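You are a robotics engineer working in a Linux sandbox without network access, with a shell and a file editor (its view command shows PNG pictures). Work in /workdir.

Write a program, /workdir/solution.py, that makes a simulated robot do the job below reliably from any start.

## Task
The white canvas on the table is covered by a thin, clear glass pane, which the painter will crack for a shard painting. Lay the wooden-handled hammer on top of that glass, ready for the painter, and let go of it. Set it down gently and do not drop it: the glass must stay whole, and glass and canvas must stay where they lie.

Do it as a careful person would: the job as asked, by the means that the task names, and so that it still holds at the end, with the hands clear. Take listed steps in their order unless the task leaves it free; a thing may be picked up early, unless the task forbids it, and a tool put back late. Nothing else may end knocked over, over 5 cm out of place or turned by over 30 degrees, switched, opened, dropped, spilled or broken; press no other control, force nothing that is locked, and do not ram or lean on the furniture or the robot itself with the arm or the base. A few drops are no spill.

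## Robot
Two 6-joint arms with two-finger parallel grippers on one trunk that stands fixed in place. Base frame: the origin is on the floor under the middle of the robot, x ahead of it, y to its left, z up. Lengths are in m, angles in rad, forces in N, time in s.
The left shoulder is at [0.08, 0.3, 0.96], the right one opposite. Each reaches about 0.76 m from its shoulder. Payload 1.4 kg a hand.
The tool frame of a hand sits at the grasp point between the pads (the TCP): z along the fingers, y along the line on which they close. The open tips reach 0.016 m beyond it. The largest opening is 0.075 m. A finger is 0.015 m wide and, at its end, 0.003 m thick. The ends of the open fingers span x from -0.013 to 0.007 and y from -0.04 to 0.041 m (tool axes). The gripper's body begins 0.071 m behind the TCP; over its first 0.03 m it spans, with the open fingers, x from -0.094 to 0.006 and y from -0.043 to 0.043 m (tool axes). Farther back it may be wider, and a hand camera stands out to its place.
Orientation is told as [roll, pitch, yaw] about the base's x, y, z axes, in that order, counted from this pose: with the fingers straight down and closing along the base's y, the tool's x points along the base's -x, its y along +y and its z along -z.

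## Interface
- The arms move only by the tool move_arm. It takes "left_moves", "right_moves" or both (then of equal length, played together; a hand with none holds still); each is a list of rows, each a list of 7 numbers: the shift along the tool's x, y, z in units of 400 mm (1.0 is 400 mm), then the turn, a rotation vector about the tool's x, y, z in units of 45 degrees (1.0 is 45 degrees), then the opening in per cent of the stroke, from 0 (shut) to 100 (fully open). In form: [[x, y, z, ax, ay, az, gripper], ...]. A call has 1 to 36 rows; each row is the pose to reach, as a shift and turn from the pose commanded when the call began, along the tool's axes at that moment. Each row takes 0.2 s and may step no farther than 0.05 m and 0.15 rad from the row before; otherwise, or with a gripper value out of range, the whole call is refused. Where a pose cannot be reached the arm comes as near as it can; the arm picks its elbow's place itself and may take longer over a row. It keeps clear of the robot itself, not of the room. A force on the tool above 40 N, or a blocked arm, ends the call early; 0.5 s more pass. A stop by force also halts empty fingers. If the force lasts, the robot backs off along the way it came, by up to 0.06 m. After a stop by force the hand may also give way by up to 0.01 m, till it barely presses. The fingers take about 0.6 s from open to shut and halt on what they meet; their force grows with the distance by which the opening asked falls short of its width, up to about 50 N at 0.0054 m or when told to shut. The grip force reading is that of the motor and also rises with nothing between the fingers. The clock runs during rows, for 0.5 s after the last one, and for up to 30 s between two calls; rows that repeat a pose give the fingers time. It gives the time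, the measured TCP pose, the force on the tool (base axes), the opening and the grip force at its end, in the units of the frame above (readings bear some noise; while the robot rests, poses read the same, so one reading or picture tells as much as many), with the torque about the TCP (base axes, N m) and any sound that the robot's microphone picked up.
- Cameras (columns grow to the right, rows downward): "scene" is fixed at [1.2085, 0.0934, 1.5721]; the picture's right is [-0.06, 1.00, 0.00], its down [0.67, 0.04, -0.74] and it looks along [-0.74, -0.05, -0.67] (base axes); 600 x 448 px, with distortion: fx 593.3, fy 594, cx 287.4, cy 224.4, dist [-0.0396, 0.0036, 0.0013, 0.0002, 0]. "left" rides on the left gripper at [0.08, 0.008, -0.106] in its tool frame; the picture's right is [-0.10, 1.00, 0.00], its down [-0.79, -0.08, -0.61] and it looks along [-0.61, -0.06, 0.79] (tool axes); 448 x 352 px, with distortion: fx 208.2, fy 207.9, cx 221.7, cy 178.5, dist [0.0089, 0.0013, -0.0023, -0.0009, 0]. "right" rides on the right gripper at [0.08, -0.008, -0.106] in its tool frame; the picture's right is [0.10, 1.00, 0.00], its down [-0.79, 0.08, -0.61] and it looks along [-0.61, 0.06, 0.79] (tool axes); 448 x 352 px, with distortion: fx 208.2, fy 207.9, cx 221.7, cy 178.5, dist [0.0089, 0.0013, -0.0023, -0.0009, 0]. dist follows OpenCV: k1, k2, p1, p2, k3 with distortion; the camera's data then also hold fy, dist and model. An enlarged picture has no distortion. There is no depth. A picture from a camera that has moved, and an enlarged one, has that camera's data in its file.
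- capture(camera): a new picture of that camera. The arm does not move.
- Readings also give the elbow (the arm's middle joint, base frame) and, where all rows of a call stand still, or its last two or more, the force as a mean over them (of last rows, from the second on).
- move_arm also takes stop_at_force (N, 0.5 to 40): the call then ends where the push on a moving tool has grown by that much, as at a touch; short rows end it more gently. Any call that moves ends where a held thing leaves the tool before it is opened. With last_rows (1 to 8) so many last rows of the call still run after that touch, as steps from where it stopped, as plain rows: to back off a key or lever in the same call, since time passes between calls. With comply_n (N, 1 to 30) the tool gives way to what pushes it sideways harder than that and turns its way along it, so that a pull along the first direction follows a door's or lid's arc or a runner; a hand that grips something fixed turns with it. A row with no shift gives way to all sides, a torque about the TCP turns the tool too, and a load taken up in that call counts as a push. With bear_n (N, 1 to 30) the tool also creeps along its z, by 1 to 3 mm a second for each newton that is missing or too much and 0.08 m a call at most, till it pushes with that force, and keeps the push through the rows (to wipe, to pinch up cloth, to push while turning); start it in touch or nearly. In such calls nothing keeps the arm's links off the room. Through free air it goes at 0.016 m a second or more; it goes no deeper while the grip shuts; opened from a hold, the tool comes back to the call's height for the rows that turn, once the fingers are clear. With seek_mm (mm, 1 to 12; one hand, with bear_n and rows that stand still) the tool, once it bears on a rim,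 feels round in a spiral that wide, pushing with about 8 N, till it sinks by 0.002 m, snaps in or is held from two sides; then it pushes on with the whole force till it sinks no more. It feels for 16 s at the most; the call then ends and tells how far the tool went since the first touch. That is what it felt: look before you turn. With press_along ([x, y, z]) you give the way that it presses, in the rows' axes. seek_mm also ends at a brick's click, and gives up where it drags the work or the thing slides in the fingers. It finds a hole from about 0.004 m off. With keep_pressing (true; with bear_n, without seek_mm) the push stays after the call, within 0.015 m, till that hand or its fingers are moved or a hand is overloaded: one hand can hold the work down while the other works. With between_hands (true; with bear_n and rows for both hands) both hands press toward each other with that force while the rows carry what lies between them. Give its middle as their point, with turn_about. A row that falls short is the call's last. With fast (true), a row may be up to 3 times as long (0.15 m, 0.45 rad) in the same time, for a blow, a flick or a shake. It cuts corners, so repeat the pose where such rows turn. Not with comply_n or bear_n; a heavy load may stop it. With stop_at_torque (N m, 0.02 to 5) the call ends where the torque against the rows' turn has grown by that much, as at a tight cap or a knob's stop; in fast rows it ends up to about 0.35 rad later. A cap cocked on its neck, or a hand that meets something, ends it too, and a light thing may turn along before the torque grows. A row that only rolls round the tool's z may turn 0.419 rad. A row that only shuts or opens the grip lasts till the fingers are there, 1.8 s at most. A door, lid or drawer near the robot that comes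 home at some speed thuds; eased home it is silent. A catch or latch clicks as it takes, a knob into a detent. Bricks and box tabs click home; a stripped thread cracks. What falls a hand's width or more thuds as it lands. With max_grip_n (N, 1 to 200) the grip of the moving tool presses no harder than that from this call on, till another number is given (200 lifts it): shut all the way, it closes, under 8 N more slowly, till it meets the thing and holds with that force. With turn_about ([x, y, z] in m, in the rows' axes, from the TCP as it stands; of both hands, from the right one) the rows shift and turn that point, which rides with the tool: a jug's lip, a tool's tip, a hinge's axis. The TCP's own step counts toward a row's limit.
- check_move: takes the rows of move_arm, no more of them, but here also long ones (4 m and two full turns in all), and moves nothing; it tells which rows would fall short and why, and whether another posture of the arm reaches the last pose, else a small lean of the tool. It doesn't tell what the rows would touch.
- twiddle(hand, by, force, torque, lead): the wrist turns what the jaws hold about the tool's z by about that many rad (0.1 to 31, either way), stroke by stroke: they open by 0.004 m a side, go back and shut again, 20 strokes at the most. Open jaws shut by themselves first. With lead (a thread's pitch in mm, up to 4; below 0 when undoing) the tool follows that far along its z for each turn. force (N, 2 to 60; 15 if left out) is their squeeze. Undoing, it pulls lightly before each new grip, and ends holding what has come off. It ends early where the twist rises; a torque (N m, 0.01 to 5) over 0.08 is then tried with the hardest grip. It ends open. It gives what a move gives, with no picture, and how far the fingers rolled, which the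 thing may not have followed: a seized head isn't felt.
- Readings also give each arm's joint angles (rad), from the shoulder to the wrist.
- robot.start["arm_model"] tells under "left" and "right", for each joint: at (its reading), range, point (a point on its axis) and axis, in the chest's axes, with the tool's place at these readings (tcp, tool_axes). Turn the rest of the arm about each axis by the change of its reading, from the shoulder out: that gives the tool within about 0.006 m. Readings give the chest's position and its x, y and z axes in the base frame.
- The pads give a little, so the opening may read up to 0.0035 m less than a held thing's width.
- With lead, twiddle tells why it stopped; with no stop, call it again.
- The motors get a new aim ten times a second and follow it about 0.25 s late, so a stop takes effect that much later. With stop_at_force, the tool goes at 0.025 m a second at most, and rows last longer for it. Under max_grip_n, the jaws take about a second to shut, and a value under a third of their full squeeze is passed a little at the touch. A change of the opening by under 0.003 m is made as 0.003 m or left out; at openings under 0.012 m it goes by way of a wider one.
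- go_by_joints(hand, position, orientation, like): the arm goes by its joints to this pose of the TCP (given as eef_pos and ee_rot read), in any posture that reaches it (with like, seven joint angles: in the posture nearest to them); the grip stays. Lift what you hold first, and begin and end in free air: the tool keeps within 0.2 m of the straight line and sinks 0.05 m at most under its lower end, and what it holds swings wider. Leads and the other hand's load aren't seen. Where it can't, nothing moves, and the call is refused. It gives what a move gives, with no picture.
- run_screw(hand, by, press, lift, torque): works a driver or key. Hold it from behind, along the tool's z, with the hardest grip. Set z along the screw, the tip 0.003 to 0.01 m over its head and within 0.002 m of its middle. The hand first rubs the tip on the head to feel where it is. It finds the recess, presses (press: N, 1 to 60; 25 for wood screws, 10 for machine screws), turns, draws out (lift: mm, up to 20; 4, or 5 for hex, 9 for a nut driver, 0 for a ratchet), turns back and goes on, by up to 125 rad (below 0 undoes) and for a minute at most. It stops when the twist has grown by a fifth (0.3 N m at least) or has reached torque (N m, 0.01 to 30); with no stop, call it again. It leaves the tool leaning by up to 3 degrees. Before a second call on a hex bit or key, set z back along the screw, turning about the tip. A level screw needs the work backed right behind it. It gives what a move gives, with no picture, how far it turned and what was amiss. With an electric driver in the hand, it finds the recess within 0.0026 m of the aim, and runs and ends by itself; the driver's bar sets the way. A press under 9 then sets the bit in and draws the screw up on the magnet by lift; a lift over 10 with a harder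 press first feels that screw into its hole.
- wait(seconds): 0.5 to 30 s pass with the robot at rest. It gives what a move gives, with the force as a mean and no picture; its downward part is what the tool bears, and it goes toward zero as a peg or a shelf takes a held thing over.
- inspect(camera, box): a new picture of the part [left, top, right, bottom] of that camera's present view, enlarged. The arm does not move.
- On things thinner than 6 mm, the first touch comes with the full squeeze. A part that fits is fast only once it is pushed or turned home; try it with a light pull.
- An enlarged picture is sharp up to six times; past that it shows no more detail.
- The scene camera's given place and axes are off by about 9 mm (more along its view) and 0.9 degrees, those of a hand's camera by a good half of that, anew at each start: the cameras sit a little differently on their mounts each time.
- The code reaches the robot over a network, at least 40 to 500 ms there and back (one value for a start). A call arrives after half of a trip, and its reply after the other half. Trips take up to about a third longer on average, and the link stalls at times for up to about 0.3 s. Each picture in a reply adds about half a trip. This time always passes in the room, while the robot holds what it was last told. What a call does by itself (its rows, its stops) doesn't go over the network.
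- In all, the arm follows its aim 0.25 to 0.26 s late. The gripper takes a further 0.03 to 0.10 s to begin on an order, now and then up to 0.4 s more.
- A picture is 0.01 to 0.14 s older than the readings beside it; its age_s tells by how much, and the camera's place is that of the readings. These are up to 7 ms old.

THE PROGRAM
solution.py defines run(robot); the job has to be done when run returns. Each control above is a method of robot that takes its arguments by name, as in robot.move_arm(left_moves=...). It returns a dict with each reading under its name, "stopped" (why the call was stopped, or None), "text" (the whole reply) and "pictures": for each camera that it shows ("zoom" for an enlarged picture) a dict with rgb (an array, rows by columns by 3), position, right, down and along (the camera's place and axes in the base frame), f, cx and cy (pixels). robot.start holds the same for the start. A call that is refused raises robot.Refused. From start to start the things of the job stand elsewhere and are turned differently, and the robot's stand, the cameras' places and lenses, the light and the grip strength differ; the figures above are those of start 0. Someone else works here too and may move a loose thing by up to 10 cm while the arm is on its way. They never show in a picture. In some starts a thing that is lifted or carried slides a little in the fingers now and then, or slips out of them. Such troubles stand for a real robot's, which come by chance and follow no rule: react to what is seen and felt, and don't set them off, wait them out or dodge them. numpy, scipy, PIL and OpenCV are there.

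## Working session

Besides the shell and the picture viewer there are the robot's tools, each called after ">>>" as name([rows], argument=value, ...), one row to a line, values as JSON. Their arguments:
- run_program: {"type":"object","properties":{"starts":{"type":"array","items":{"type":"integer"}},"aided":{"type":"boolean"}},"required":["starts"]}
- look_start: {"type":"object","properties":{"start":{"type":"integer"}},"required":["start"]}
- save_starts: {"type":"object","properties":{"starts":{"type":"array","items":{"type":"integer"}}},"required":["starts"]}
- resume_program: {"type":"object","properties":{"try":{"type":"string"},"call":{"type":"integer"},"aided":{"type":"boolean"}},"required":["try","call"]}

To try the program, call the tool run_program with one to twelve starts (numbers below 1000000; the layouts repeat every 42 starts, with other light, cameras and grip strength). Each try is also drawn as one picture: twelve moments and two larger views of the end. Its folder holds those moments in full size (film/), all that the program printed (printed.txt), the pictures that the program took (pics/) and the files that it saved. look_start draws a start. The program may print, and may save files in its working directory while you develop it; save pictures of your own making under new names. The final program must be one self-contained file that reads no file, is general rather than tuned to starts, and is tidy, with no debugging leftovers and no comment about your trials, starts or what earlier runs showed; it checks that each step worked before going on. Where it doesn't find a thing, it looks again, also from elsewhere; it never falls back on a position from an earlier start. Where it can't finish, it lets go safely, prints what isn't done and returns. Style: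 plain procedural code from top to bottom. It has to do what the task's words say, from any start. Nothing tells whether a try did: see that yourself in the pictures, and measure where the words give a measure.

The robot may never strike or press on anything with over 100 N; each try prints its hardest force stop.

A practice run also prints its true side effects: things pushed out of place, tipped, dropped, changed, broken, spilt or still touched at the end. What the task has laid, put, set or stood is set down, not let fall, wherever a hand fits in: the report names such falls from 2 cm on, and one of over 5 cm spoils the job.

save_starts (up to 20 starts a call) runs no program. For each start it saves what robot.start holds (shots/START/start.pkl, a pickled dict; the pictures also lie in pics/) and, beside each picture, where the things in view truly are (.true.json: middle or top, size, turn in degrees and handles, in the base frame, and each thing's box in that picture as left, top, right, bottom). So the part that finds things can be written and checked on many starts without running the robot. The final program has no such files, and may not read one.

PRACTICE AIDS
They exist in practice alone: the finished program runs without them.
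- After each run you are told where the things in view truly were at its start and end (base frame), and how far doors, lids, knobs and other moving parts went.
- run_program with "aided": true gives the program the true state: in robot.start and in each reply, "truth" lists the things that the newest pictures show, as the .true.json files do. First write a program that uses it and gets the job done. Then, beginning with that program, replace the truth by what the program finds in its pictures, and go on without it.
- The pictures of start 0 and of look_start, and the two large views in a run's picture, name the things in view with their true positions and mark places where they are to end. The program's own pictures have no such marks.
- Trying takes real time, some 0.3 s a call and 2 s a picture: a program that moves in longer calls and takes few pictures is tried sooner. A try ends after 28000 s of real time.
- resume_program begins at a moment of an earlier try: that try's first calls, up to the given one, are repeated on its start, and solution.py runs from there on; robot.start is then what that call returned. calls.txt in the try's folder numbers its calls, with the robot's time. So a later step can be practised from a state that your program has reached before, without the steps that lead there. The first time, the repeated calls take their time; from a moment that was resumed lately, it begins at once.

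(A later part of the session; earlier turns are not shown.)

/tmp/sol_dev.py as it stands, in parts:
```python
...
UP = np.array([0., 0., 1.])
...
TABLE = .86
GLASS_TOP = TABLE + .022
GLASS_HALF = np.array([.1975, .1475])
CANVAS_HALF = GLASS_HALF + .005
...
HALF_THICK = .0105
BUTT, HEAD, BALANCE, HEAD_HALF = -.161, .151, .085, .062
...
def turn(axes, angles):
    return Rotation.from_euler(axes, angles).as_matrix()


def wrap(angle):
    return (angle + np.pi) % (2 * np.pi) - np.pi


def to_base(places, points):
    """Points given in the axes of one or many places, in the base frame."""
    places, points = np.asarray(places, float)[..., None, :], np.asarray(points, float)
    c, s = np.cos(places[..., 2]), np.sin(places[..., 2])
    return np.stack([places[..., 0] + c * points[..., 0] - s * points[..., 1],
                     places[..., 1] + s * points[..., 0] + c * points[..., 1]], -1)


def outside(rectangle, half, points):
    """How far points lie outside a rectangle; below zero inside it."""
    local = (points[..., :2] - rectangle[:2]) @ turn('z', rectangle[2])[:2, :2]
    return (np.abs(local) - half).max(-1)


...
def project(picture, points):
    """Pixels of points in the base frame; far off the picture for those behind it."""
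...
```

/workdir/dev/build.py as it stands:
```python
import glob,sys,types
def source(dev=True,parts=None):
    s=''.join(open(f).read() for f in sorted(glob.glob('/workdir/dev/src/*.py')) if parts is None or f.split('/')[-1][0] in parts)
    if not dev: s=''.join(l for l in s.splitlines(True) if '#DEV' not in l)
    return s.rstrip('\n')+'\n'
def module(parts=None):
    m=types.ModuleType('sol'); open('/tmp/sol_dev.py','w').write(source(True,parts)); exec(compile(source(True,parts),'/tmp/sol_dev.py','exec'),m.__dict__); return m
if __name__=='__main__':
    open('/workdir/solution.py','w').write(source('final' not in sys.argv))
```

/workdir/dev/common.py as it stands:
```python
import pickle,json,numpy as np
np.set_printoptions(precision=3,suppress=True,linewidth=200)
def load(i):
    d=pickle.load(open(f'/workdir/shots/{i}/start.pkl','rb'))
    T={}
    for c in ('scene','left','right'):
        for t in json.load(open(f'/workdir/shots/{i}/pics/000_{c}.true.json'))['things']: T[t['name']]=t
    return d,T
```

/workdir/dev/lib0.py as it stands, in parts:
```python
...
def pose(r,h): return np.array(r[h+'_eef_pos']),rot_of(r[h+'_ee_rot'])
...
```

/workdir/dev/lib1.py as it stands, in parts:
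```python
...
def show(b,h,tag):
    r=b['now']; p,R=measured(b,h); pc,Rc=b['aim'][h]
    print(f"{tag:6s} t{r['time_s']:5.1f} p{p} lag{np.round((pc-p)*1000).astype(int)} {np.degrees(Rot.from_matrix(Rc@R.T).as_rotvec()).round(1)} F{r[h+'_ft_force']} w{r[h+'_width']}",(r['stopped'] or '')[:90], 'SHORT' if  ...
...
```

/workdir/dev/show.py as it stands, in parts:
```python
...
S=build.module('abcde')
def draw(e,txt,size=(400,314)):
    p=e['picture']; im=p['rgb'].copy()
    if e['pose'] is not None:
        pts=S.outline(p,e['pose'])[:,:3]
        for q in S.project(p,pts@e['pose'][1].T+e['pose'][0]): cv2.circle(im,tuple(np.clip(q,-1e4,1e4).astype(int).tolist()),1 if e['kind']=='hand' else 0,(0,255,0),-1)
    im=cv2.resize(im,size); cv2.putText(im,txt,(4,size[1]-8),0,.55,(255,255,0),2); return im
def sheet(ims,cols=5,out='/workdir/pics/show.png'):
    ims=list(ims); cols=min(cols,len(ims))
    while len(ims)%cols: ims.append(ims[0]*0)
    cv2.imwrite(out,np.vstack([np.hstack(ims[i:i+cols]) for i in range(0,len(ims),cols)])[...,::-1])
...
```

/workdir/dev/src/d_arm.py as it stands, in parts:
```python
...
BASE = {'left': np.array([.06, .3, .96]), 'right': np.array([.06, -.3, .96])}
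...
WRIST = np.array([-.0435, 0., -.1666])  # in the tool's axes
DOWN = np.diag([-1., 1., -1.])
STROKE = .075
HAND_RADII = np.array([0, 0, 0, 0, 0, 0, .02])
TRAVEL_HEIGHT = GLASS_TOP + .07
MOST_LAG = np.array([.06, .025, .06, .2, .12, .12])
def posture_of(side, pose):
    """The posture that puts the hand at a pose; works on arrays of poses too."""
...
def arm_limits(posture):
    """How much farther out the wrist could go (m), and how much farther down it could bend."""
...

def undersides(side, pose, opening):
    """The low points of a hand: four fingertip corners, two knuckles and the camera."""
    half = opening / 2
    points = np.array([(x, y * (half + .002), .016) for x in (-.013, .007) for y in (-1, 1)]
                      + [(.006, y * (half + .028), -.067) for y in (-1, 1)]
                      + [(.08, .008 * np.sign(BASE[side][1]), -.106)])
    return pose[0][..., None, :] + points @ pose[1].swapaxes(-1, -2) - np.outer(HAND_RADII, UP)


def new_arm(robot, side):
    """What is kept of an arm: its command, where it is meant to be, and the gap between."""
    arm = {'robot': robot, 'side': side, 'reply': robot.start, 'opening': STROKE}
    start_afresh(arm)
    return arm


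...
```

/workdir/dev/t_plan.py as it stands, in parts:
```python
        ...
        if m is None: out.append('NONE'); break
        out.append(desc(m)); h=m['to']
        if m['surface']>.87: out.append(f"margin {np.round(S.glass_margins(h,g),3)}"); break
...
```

```bash
cd /workdir && python3 - <<'E'
import sys,pickle; sys.path.insert(0,'dev')
import show,cv2,numpy as np
ims=[]
for s in (2,22,34,7,29):
    F=pickle.load(open(f'runs/025_start{s}/fits.pkl','rb'))
    L=[e for e in F if e['kind'] in('contact','swept')][:4]
    for e in L:
        p=e['picture']
        if p['rgb'].shape[1]==600:
            c=show.S.project(p,np.array(e['truth']['tack hammer']['centre'])-[.12,.05,0]).astype(int); x=int(np.clip(c[0]-130,0,340)); y=int(np.clip(c[1]-120,0,244))
            e=dict(e,picture=dict(p,rgb=p['rgb'][y:y+204,x:x+260]))
        ims.append(show.draw(e,f"{s} {e['kind']}"))
    ims+=[ims[0]*0]*(4-len(L))
show.sheet(ims,4)
E
awk '/truth contact/{f=1} f' runs/025_start22/log.txt | head -14 | cut -c1-190;awk '/truth contact/{f=1} f' runs/025_start34/log.txt | head -12 | cut -c1-190
```

```text
  47.8 truth contact [0.823, -0.037, 0.87] -124.0 0 [0.858, 0.881]
  47.8 truth contact [0.823, -0.037, 0.87] -124.0 0 [0.858, 0.881]
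  48.9    . r [ 0.496  0.58   0.893  1.066 -0.829 -1.167] err [ -3  -1  -3 -11  -8   3] lead [-8  0  8  7 -7 -1] F [11  7 -3] 0.0
  49.9    . r [ 0.486  0.567  0.892  1.067 -0.825 -1.173] err [ 1  1 -2 -9 -7  5] lead [ -7   1   8   6 -11   1] F [10  6 -3] 0.0
  51.0    . r [ 0.478  0.556  0.892  1.07  -0.825 -1.176] err [ 2 -1 -1 -8 -1  2] lead [ -5   0   8   4 -11   0] F [ 4  3 -2] 0.0
  52.0    . r [ 0.475  0.547  0.893  1.086 -0.822 -1.177] err [ -1  -3  -3 -20   1  -2] lead [ -7  -3   6 -11  -9  -3] F [ 8  6 -2] 0.0
  53.0    . r [ 0.466  0.534  0.895  1.091 -0.819 -1.182] err [  1  -2  -5 -21   4  -2] lead [ -6  -4   3 -18  -6  -4] F [ 9  6 -3] 0.0
  54.0    . r [ 0.457  0.521  0.896  1.094 -0.808 -1.18 ] err [  3  -1  -6 -20  -1  -9] lead [ -3  -4   1 -23  -8 -12] F [10  4 -2] 0.0
  54.9    . r [ 0.454  0.508  0.892  1.07  -0.806 -1.195] err [-2  1 -2  7  3  0] lead [-6 -2  5 -1 -4 -6] F [ 7  4 -2] 0.0
  55.9    . r [ 0.452  0.498  0.888  1.06  -0.797 -1.202] err [-8  0  2 22  1  1] lead [-14  -3   8  16  -4  -5] F [ 6  4 -2] 0.0
  56.9    . r [ 0.429  0.484  0.889  1.071 -0.79  -1.212] err [ 7  2  2 15  1  4] lead [-4 -1  8 15 -3 -1] F [ 6  3 -3] 0.0
  57.9    . r [ 0.422  0.474  0.889  1.073 -0.787 -1.213] err [ 5  0  1 17  5 -1] lead [-2 -1  8 22  2 -5] F [ 5  3 -2] 0.0
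  58.8    . r [ 0.418  0.463  0.889  1.083 -0.777 -1.215] err [ 0  0  1 12  3 -6] lead [ -3  -1   8  22   3 -10] F [ 4  2 -2] 0.0
  58.8 truth swept [0.747, -0.085, 0.87] -105.0 0 [0.858, 0.881]
  56.5 truth contact [0.808, -0.075, 0.87] -98.0 0 [0.858, 0.881]
  56.5 truth contact [0.808, -0.075, 0.87] -98.0 0 [0.858, 0.881]
  57.8    . r [ 0.261  0.564  0.89   1.079 -0.269 -1.414] err [-2  0  0  6  4  2] lead [ -7  -3  -8 -39  -4 -10] F [5 2 0] 0.0
  58.6    . r [ 0.253  0.56   0.892  1.09  -0.252 -1.418] err [-5 -1 -2 -3 -3  1] lead [-12  -4 -10 -46  -8 -11] F [6 4 1] 0.0
  59.6    . r [ 0.241  0.555  0.894  1.101 -0.226 -1.429] err [ -5   1  -4 -13 -19   6] lead [-15  -3 -12 -57 -26  -6] F [8 3 0] 0.0
  60.6    . r [ 0.23   0.552  0.894  1.099 -0.228 -1.429] err [-4  0 -4 -9 -7  1] lead [-18  -3 -12 -58 -28  -9] F [0 2 1] 0.0
  61.6    . r [ 0.217  0.548  0.895  1.101 -0.222 -1.436] err [ -3   0  -5 -10  -3   2] lead [-19  -3 -15 -61 -28  -8] F [7 4 1] 0.0
  62.6    . r [ 0.205  0.543  0.894  1.096 -0.215 -1.433] err [-2  0 -4 -4  0 -7] lead [-21  -3 -14 -58 -28 -16] F [8 4 2] 0.0
  63.5    . r [ 0.19   0.539  0.893  1.096 -0.201 -1.442] err [ 0  0 -3 -2 -4 -4] lead [-20  -3 -14 -57 -31 -15] F [0 3 5] 0.0
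  64.3    . r [ 0.171  0.533  0.881  1.068 -0.197 -1.454] err [ 8  2  9 26  2  2] lead [-11  -1  -3 -30 -28 -10] F [-2  1  1] 0.0
  64.3 truth swept [0.785, -0.123, 0.87] -91.0 0 [0.858, 0.881]
  64.3 truth swept [0.785, -0.123, 0.87] -91.0 0 [0.858, 0.881]
```

View /workdir/pics/show.png

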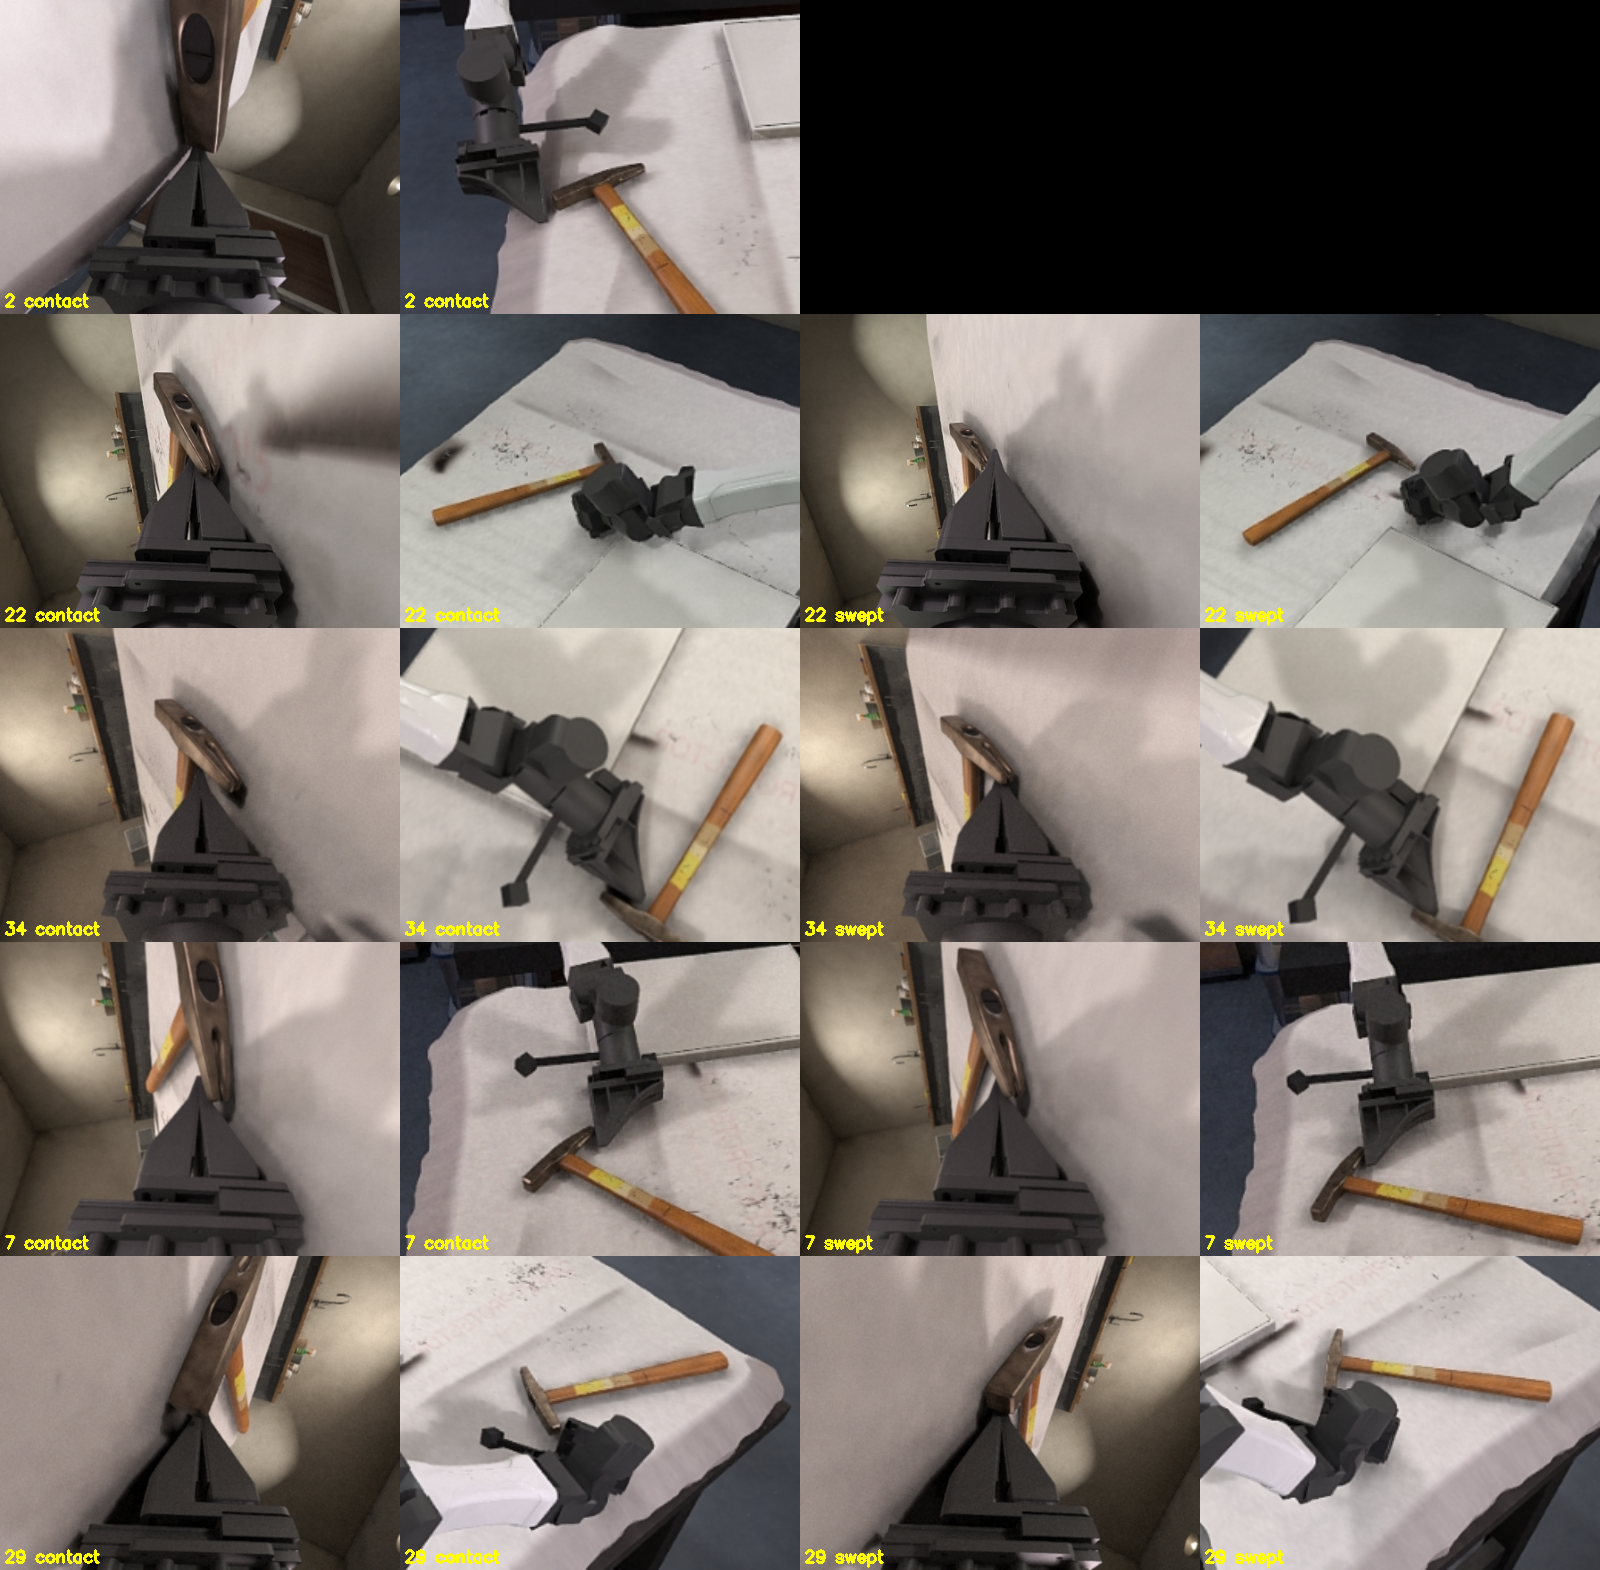

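```bash
cd /workdir; python3 - <<'E'
import sys; sys.path.insert(0,'dev'); import build, numpy as np
S=build.module('abcde')
C,F,F2=(.146,-.062),(.141,.062),(.157,.062)
D=[(C,(.808,-.075,-98),(.785,-.123,-91)),(C,(.901,-.153,-136),(.864,-.182,-118)),(C,(.863,-.182,-117),(.835,-.199,-107)),(C,(.823,-.037,-124),(.747,-.085,-105)),
(F,(.867,-.286,-202),(.747,-.264,-228)),(F,(.825,-.04,103),(.757,.058,76)),(F2,(.756,.061,76),(.775,-.043,97)),(F,(.778,-.047,98),(.721,.058,75)),(F2,(.717,.07,74),(.72,.017,82)),(F,(.72,.003,84),(.694,.096,72)),(F2,(.692,.105,71),(.696,.011,87))]
rows=[]
for c,a,b in D:
    a,b=[np.r_[p[:2],np.radians(p[2])] for p in (a,b)]
    d=(S.to_base(b,c)-S.to_base(a,c))[0]; L=np.linalg.norm(d); dirn=S.wrap(np.arctan2(d[1],d[0])-a[2]); rows.append((np.array(c),L,dirn,S.wrap(b[2]-a[2])))
def pred(c,L,dirn,xc,rho):
    r=np.array([xc,0])-c; n=np.linalg.norm(r); th=S.wrap(np.arctan2(r[1],r[0])-dirn-np.pi)
    return 2*np.arctan(np.tan(th/2)*np.exp(-L*n/(rho**2+n*n)))-th
best=min((np.std([pred(c,L,d,xc,rho)-w for c,L,d,w in rows]),xc,rho) for xc in np.arange(0,.15,.005) for rho in np.arange(.04,.2,.005))
print(best)
for c,L,d,w in rows: print(c,round(L,3),round(np.degrees(d)),'rot',round(np.degrees(w)),'pred',round(np.degrees(pred(c,L,d,*best[1:]))),round(np.degrees(pred(c,L,d,.085,.1))))
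E
```

```text
(np.float64(0.0532907731426648), np.float64(0.075), np.float64(0.11499999999999996))
[ 0.146 -0.062] 0.057 2 rot 7 pred 9 11
[ 0.146 -0.062] 0.073 36 rot 18 pred 17 20
[ 0.146 -0.062] 0.038 14 rot 10 pred 7 9
[ 0.146 -0.062] 0.096 9 rot 19 pred 16 19
[0.141 0.062] 0.139 -18 rot -26 pred -25 -30
[0.141 0.062] 0.126 -12 rot -27 pred -21 -26
[0.157 0.062] 0.129 176 rot 21 pred 25 31
[0.141 0.062] 0.126 -8 rot -23 pred -20 -24
[0.157 0.062] 0.06 176 rot 8 pred 11 13
[0.141 0.062] 0.1 3 rot -12 pred -13 -17
[0.157 0.062] 0.111 177 rot 16 pred 21 26
```

```bash
cd /workdir && cp -r dev/src dev/src_v3 && python3 - <<'E'
p='dev/src/d_arm.py'; s=open(p).read()
s=s.replace("HAND_RADII = np.array([0, 0, 0, 0, 0, 0, .02])\n","HAND_RADII = np.array([0] * 4 + [.008] * 12 + [.04, .02])\n")
a=s.index('def undersides'); b=s.index('def new_arm')
s=s[:a]+'''def undersides(side, pose, opening):
    """The low points of a hand: fingertip corners, gripper body, wrist and, last, the camera."""
    half, body = opening / 2 + .002, max(opening / 2 + .026, .043)
    points = np.array([(x, y, .016) for x in (.007, -.013) for y in (-half, half)]
                      + [(x, y, z) for x in (.006, -.044, -.094) for y in (-body, body)
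                         for z in (-.067, -.1)]
                      + [WRIST, (.08, .008 * np.sign(BASE[side][1]), -.106)])
    return pose[0][..., None, :] + points @ pose[1].swapaxes(-1, -2) - np.outer(HAND_RADII, UP)


'''+s[b:]
open(p,'w').write(s)
E
cat > dev/src/e_plan.py <<'E'
# ---------------------------------------------------------------- planning

HEAD_CORNERS = np.array([(.157, HEAD_HALF), (.141, HEAD_HALF), (.155, -HEAD_HALF),
                         (.146, -HEAD_HALF), (.161, 0)])
HANDLE_POINTS = np.array([(BUTT, .015), (BUTT, -.015)] + [(x, 0) for x in (-.11, -.06, -.01, .04, .09)])
HAMMER_OUTLINE = np.vstack([HEAD_CORNERS, HANDLE_POINTS])
FRICTION_RADIUS = .11  # how widely the hammer's weight is spread about its point of balance
CARRY_RISE = .05
SWEEP_GAP = .016


def make_grip(side, kind, point, bearing, tilt, roll=0., opening=STROKE, cost=0., pull=None):
    """A hand's pose in the hammer's axes, with its fingertips just above the table.

    bearing is the way the fingers point, seen from above; the angles are in degrees.
    A grip that pinches has its TCP at the point.  One that only pushes, in the direction
    pull, has its lowest fingertip there.
    """
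    rotation = turn('ZY', np.radians([bearing, -tilt])) @ DOWN @ turn('z', np.radians(roll))
    shape = undersides(side, (np.zeros(3), rotation), opening)
    tip = shape[shape[:2, 2].argmin()]
    position = np.r_[point, .002 - HALF_THICK - tip[2]]
    if pull is not None:
        position += (-tip[0], -tip[1], .009 * (kind == 'hook'))
    camera = shape[-1] + position
    over_hammer = abs(camera[1]) < .04 and abs(camera[0]) < .185
    room = camera[2] - (HALF_THICK if over_hammer else -HALF_THICK)
    cost += np.inf if room < .004 else .8 * np.exp(-(room - .004) / .008)
    return {'side': side, 'kind': kind, 'pose': (position, rotation), 'opening': opening,
            'cost': cost, 'point': np.array(point), 'pull': pull}


def carrying_grips(side):
    """Level grips on the handle near the point of balance."""
    return [make_grip(side, 'carry', (x, 0), bearing, tilt, cost=cost)
            for x, cost in ((.07, .15), (BALANCE, 0), (.1, .05), (.115, .2))
            for bearing in (0, 180) for tilt in (0, 12, 24, 32, 38, 43, 47, 50)]


def dragging_grips(side):
    """Level grips that only draw the hammer along: on the handle, or on an end of the head."""
    grips = [make_grip(side, 'drag', (x, 0), bearing, tilt, cost=2 * (.05 - x))
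             for x in (-.14, -.1, -.06, -.02, .02, .05)
             for bearing in (0, 180) for tilt in (0, 15, 28, 38, 45, 50)]
    for tilt in (25, 38, 45, 50):
        for askew in range(-30, 31, 10):
            twisted = (askew / 16) ** 2
            grips += [make_grip(side, 'drag', (x, 0), 180 + askew, tilt, 0, .056, .2 + twisted)
                      for x in (.1, .112) if tilt > 40]
            grips += [make_grip(side, 'drag', (HEAD, end * y), askew - 90 * end, tilt, 0, .05,
                                cost + twisted)
                      for end in (-1, 1) for y, cost in ((.042, .2), (.052, .6))]
    return grips


def hooking_grips(side):
    """A fingertip hooked over the head. Rolling lifts the camera, so the hand can tilt farther."""
    return [make_grip(side, 'hook', (HEAD - depth, end * .028), 180 + askew, tilt, end * roll,
                      STROKE if roll else .056, cost + (askew / 55) ** 2 + (tilt - 45) / 40, 0)
            for tilt, roll in ((50, 0), (50, 15), (55, 25), (60, 25), (60, 35), (64, 32))
            for askew in range(-40, 41, 10) for end in (-1, 1)
            for depth, cost in ((.035, .6), (.028, 1.1))]


def sweeping_grips(side):
    """The hand on its side, with the straight edge of its lower finger at a corner of the head.

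    It pushes sideways and somewhat backward, and friction takes the head along.
    """
    grips = []
    for bearing in range(0, 360, 6):
        for way in (-1, 1):
            axes = turn('z', np.radians(bearing))[:2, :2] * (1, way)
            corner = HEAD_CORNERS[(HEAD_CORNERS @ axes[:, 1]).argmin()]
            beyond, beside = ((HANDLE_POINTS - corner) @ axes).T
            grips += [make_grip(side, 'sweep', corner + overlap * axes[:, 0], bearing, tilt, way * roll,
                                opening, cost + (tilt - 50) / 60, bearing + way * 118)
                      for overlap, cost in ((.028, 1.), (.021, 1.3), (.014, 2.2))
                      for tilt, roll, opening in ((55, 50, STROKE), (62, 55, STROKE), (69, 70, .05))
                      if np.maximum(beyond - overlap - .02, beside - .03).min() > 0]
    return grips


def usable(family):
    return [grip for side in BASE for grip in family(side) if grip['cost'] < np.inf]


def lying(places, surface):
    """The hammer's pose, or poses, when it lies flat at these places."""
    places = np.asarray(places, float)
    position = np.concatenate([places[..., :2], 0 * places[..., :1] + surface + HALF_THICK], -1)
    return position, Rotation.from_rotvec(places[..., 2:] * UP).as_matrix()


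def place_of(pose):
    return np.r_[pose[0][:2], np.arctan2(pose[1][1, 0], pose[1][0, 0])]


def compose(outer, inner):
    return outer[0] + outer[1] @ inner[0], outer[1] @ inner[1]


def tipped(pose, angle):
    """A pose in the axes of a lying hammer, after the hammer has tipped up on its head."""
    rotation, pivot = turn('y', angle), np.array([HEAD, 0, -HALF_THICK])
    return compose((pivot - rotation @ pivot, rotation), pose)


def nearness(margin, scale, weight):
    """A cost that grows as a margin shrinks, and is infinite once it is used up."""
    return np.where(margin < 0, np.inf, weight * np.exp(-np.abs(margin) / scale))


def strain(grip, hammers, glass, tip=0.):
    """How near this grip on a hammer at these poses comes to the arm's limits or the canvas."""
    hands = compose(hammers, tipped(grip['pose'], tip))
    postures = posture_of(grip['side'], hands)
    swing, radius, _, _, lean, roll = np.abs(postures.T)
    raised = postures + (0, 0, CARRY_RISE * (grip['kind'] == 'carry'), 0, 0, 0)
    costs = (nearness(arm_limits(postures)[0], .008, .8) + nearness(radius - .27, .04, .4)
             + nearness(arm_limits(raised)[1] - .08, .1, .4) + nearness(1.3 - swing, .15, .3)
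             + nearness(1.1 - lean, .2, .3) + nearness(1.85 - roll, .2, .3))
    free = costs < np.inf
    shape = undersides(grip['side'], (hands[0][free], hands[1][free]), grip['opening'])
    above = shape[..., 2] - GLASS_TOP + .02 * (HAND_RADII == 0) * (hammers[0][free, 2:] > GLASS_TOP)
    gap = np.maximum(outside(glass, CANVAS_HALF, shape) - HAND_RADII, 2 * above).min(-1)
    costs[free] += nearness(gap - .012, .012, 1.)
    return costs


def table_room(places, glass, table):
    """The room that a hammer at these places has from the canvas and from the table's edge."""
    points = to_base(places, HAMMER_OUTLINE)
    edges = np.roll(table, -1, 0) - table
    inward = np.c_[-edges[:, 1], edges[:, 0]] / np.linalg.norm(edges, axis=1)[:, None]
    from_edge = (points @ inward.T - (table * inward).sum(1)).min(-1)
    from_edge = from_edge - np.interp(HAMMER_OUTLINE[:, 0], (BUTT, 0), (-.07, .025))
    return np.minimum(outside(glass, CANVAS_HALF, points), from_edge).min(-1)


def glass_margins(places, glass):
    """How far the hammer's head, and how far all of it, lies inside the glass's edge."""
    return [-outside(glass, GLASS_HALF, to_base(places, points)).max(-1)
            for points in (HEAD_CORNERS, HAMMER_OUTLINE)]


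def end_cost(places, glass):
    """How poor these places are for the hammer to end at."""
    head, whole = glass_margins(places, glass)
    off_centre = np.linalg.norm(places[..., :2] - glass[:2], axis=-1)
    return ((np.maximum(.035 - head, 0) / .015) ** 2 + np.maximum(.035 - whole, 0) / .03
            + .5 * (off_centre / .08) ** 2)


def grid(*axes):
    return np.stack(np.meshgrid(*axes, indexing='ij'), -1).reshape(-1, len(axes))


def carrying_moves(glass, table):
    """For each carrying grip: where best to take the hammer, and what the rest of the job costs."""
    headings = np.radians(np.arange(0, 360, 10))
    on_glass = grid(np.arange(-.09, .091, .01), np.arange(-.09, .091, .01), headings)
    on_glass[:, :2] += glass[:2]
    on_glass = on_glass[end_cost(on_glass, glass) < 10]
    on_table = grid(np.arange(.3, .9, .025), np.arange(-.6, .7, .025), headings[::2])
    on_table = on_table[table_room(on_table, glass, table) > .035]
    ends, glass_poses = end_cost(on_glass, glass), lying(on_glass, GLASS_TOP)
    moves = []
    for grip in usable(carrying_grips):
        tips = (0., .08, .15) if grip['pose'][1][0, 2] < -.65 else (0.,)
        costs = np.array([strain(grip, glass_poses, glass, tip) + ends + 6 * tip for tip in tips])
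        tip, best = np.unravel_index(costs.argmin(), costs.shape)
        moves.append({'grip': grip, 'to': on_glass[best], 'surface': GLASS_TOP, 'tip': tips[tip],
                      'cost': 1 + grip['cost'] + costs.min()})
    if len(on_table):
        table_poses = lying(on_table, TABLE)
        strains = np.array([strain(move['grip'], table_poses, glass) for move in moves])
        cramped = .5 * np.exp(-(table_room(on_table, glass, table) - .035) / .02)
        for _ in range(2):
            onward = (strains + [[move['cost']] for move in moves]).min(0) + cramped
            for move, there in zip(moves, strains):
                total = 1 + move['grip']['cost'] + there + onward
                if total.min() < move['cost']:
                    move.update(to=on_table[total.argmin()], surface=TABLE, tip=0., cost=total.min())
    return [move for move in moves if move['cost'] < np.inf]


def drawn(place, point, lengths, directions, turns):
    """The hammer's places once a point of it has been moved, and it has turned about that point."""
    held = to_base(place, point)[0] + lengths[:, None] * np.c_[np.cos(directions), np.sin(directions)]
    places = np.c_[held, place[2] + turns]
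    places[:, :2] = to_base(places, -point)[:, 0]
    return places


def trailing_turn(grip, lengths):
    """How far the hammer turns when it is pushed at one point and trails behind it."""
    x, y = grip['point'] - (BALANCE, 0)
    lever, angle = np.hypot(x, y), wrap(np.arctan2(y, x) - np.radians(grip['pull']))
    decay = np.exp(-lengths * lever / (FRICTION_RADIUS ** 2 + lever ** 2))
    return 2 * np.arctan(np.tan(angle / 2) * decay) - angle


def pulls_of(grip, place, glass, table):
    """The free ways to draw the hammer with a grip: where it is aimed, where it ends, the cost."""
    if grip['pull'] is None:
        pulls = grid([.05, .09, .13, .17], np.arange(16) * np.pi / 8, [-.6, -.3, 0, .3, .6])
    else:
        pulls = grid([.03, .045, .06, .08, .1, .13], [place[2] + np.radians(grip['pull'])], [0])
    least_room = min(table_room(place, glass, table) - .005, .025)
    free = np.ones(len(pulls), bool)
    for share in (.3, .65, 1.):
        lengths, directions, turns = (pulls * (share, 1, share)).T
        aims = ends = drawn(place, grip['point'], lengths, directions, turns)
        if grip['pull'] is not None:
            ends = drawn(place, grip['point'], lengths, directions, trailing_turn(grip, lengths))
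        costs = strain(grip, lying(aims, TABLE), glass)
        free &= (costs < np.inf) & (table_room(ends, glass, table) > least_room)
    return aims[free], ends[free], (costs + 2 * lengths + .6 * np.abs(turns))[free]


def remoteness(places):
    """How far from the nearer arm the hammer's head and its nearest part lie."""
    points = to_base(places, np.vstack([[HEAD, 0], HAMMER_OUTLINE]))
    distances = np.min([np.linalg.norm(points - base[:2], axis=-1) for base in BASE.values()], 0)
    return .3 * distances[..., 0] + .7 * distances.min(-1)


def dragging_move(starts, place, glass, table, followers):
    """The best way to draw the hammer nearer. starts and followers are pairs of cost and grip."""
    options = [(grip, *option, cost) for cost, grip in starts
               for option in zip(*pulls_of(grip, place, glass, table))]
    if not options:
        return {'cost': np.inf}
    grips, aims, ends, costs, start_costs = map(np.array, zip(*options))
    poses, gained = lying(ends, TABLE), remoteness(place) - remoteness(ends)
    onward = np.min([np.where(gained > .008, 16 - 80 * np.minimum(gained, .06), np.inf)]
                    + [cost + strain(grip, poses, glass) for cost, grip in followers], 0)
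    totals = 1 + start_costs + costs + onward
    best = totals.argmin()
    return {'grip': grips[best], 'to': aims[best], 'surface': TABLE, 'tip': 0., 'cost': totals[best],
            'end': ends[best],  #DEV
            }


def plan(hammer, glass, table, failed):
    """The best next move of the hammer, or None; grips like those that failed cost more."""
    def start_cost(grip):
        alike = sum((other['side'], other['kind']) == (grip['side'], grip['kind'])
                    and np.abs(other['pose'][1] - grip['pose'][1]).max() < .15 for other in failed)
        return strain(grip, (hammer[0][None], hammer[1][None]), glass)[0] + .4 * alike

    def ranked(grips):
        starts = [(start_cost(grip) + grip['cost'], grip) for grip in grips]
        return sorted((start for start in starts if start[0] < 8), key=lambda start: start[0])

    carries = carrying_moves(glass, table)
    if not carries:
        return None
    moves = [dict(move, cost=move['cost'] + start_cost(move['grip'])) for move in carries]
    least = min(move['cost'] for move in carries)
    if hammer[0][2] < GLASS_TOP and min(move['cost'] for move in moves) > least + 1.2:
        place, pinches = place_of(hammer), usable(dragging_grips)
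        followers = [(move['cost'], move['grip']) for move in carries]
        starts = ranked(pinches)
        moves.append(dragging_move(starts[:12] + starts[12:100:5], place, glass, table, followers))
        followers += [(least + 1.8 + grip['cost'], grip) for grip in pinches]
        starts = ranked(usable(hooking_grips) + usable(sweeping_grips))
        moves.append(dragging_move(starts[:250], place, glass, table, followers))
    best = min(moves, key=lambda move: move['cost'])
    return best if best['cost'] < np.inf else None


E
sed -i "s/out.append(desc(m)); h=m\['to'\]/out.append(desc(m)); h=m.get('end',m['to'])/" dev/t_plan.py
(python3 dev/t_plan.py 2 34 40 7 22 8 0 31 & python3 dev/t_plan.py 29 11 4 9 32 41 13 16; wait)
```

```text
29 r:hook(0.121,0.000 b-170 t60 sl30)->T(0.75,-0.24,158) c4.1 r:carry(0.115,0.000 b180 t43 sl0)->G(0.47,0.16,-90) c1.6 margin [0.036 0.036] 0.0s 4.6s
2 r:sweep(0.148,0.061 b168 t69 sl61)->T(0.81,0.03,-155) c18.0 r:sweep(0.138,0.053 b-126 t69 sl61)->T(0.82,-0.03,174) c10.7 r:sweep(0.140,0.046 b-102 t69 sl61)->T(0.69,-0.05,166) c5.5 l:carry(0.100,0.000 b180 t43 sl0)->G(0.56,0.27,120) c1.7 margin [0.035 0.034] 0.0s 7.1s
11 r:hook(0.116,0.000 b180 t60 sl-30)->T(0.69,-0.07,-152) c4.7 r:carry(0.085,0.000 b180 t38 sl0)->T(0.60,0.00,-180) c2.3 l:carry(0.085,0.000 b180 t32 sl0)->G(0.49,0.39,-120) c1.2 margin [0.036 0.034] 0.0s 5.4s
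34 r:sweep(0.156,-0.028 b102 t62 sl-46)->T(0.78,-0.13,-98) c6.6 r:drag(0.151,-0.042 b100 t50 sl0)->T(0.72,-0.18,-129) c4.8 r:carry(0.115,0.000 b180 t43 sl0)->G(0.51,0.05,-90) c1.6 margin [0.036 0.036] 0.0s 5.4s
4 r:drag(0.151,0.042 b-100 t50 sl0)->T(0.68,-0.43,124) c4.3 r:carry(0.085,0.000 b180 t43 sl0)->G(0.42,0.04,-90) c1.3 margin [0.036 0.036] 0.0s 4.1s
9 r:sweep(0.141,-0.039 b108 t69 sl-61)->T(0.73,-0.41,-158) c4.4 r:carry(0.100,0.000 b180 t43 sl0)->G(0.42,0.01,-90) c1.4 margin [0.036 0.036] 0.0s 4.4s
40 l:sweep(0.135,0.047 b-120 t69 sl61)->T(0.80,0.09,103) c9.1 l:sweep(0.158,-0.023 b-90 t69 sl-61)->T(0.69,-0.04,86) c6.7 l:drag(0.151,0.042 b-90 t45 sl0)->T(0.63,-0.05,126) c4.0 l:carry(0.100,0.000 b180 t32 sl0)->G(0.44,0.37,-120) c1.6 margin [0.036 0.034] 0.0s 7.7s
32 r:drag(0.151,-0.042 b90 t45 sl0)->T(0.67,-0.30,-129) c4.0 r:carry(0.085,0.000 b180 t43 sl0)->G(0.42,0.02,-90) c1.3 margin [0.036 0.036] 0.0s 4.5s
7 r:sweep(0.133,-0.043 b132 t69 sl-61)->T(0.85,-0.24,-136) c7.6 r:drag(0.151,-0.042 b100 t50 sl0)->T(0.66,-0.21,-120) c4.3 r:carry(0.100,0.000 b180 t43 sl0)->G(0.47,0.00,-90) c1.4 margin [0.036 0.036] 0.0s 5.7s
41 r:drag(0.151,0.042 b-90 t45 sl0)->T(0.65,-0.45,117) c3.3 r:carry(0.085,0.000 b180 t38 sl0)->G(0.42,-0.00,-90) c1.3 margin [0.036 0.036] 0.0s 4.0s
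13 r:hook(0.110,0.004 b-170 t55 sl-20)->T(0.77,-0.15,177) c4.2 r:carry(0.115,0.000 b180 t38 sl0)->G(0.42,0.06,-90) c1.9 margin [0.036 0.036] 0.0s 3.8s
22 r:sweep(0.141,-0.027 b126 t62 sl-46)->T(0.77,-0.15,-124) c5.8 r:drag(0.151,-0.042 b90 t38 sl-0)->T(0.64,-0.16,-123) c2.9 r:carry(0.085,0.000 b180 t38 sl0)->G(0.46,0.14,-90) c1.2 margin [0.036 0.036] 0.0s 6.5s
16 r:drag(-0.060,0.000 b0 t38 sl0)->T(0.56,-0.26,-22) c4.4 r:carry(0.070,0.000 b0 t38 sl0)->G(0.39,0.13,80) c2.8 margin [0.031 0.025] 0.0s 4.4s
8 r:hook(0.113,0.002 b-170 t64 sl-28)->T(0.79,-0.38,171) c4.8 r:carry(0.115,0.000 b180 t43 sl0)->G(0.46,-0.07,-90) c1.6 margin [0.036 0.036] 0.0s 4.0s
0 r:drag(-0.020,0.000 b0 t28 sl0)->T(0.46,-0.05,-12) c3.9 l:carry(0.070,0.000 b0 t38 sl0)->G(0.54,0.24,-60) c1.8 margin [0.035 0.034] 0.0s 2.5s
31 r:drag(-0.060,0.000 b0 t38 sl0)->T(0.53,-0.16,11) c4.5 r:carry(0.085,0.000 b0 t32 sl0)->T(0.40,-0.07,-20) c2.8 l:carry(0.085,0.000 b0 t32 sl0)->G(0.45,0.23,-90) c1.4 margin [0.036 0.036] 0.0s 4.8s
```

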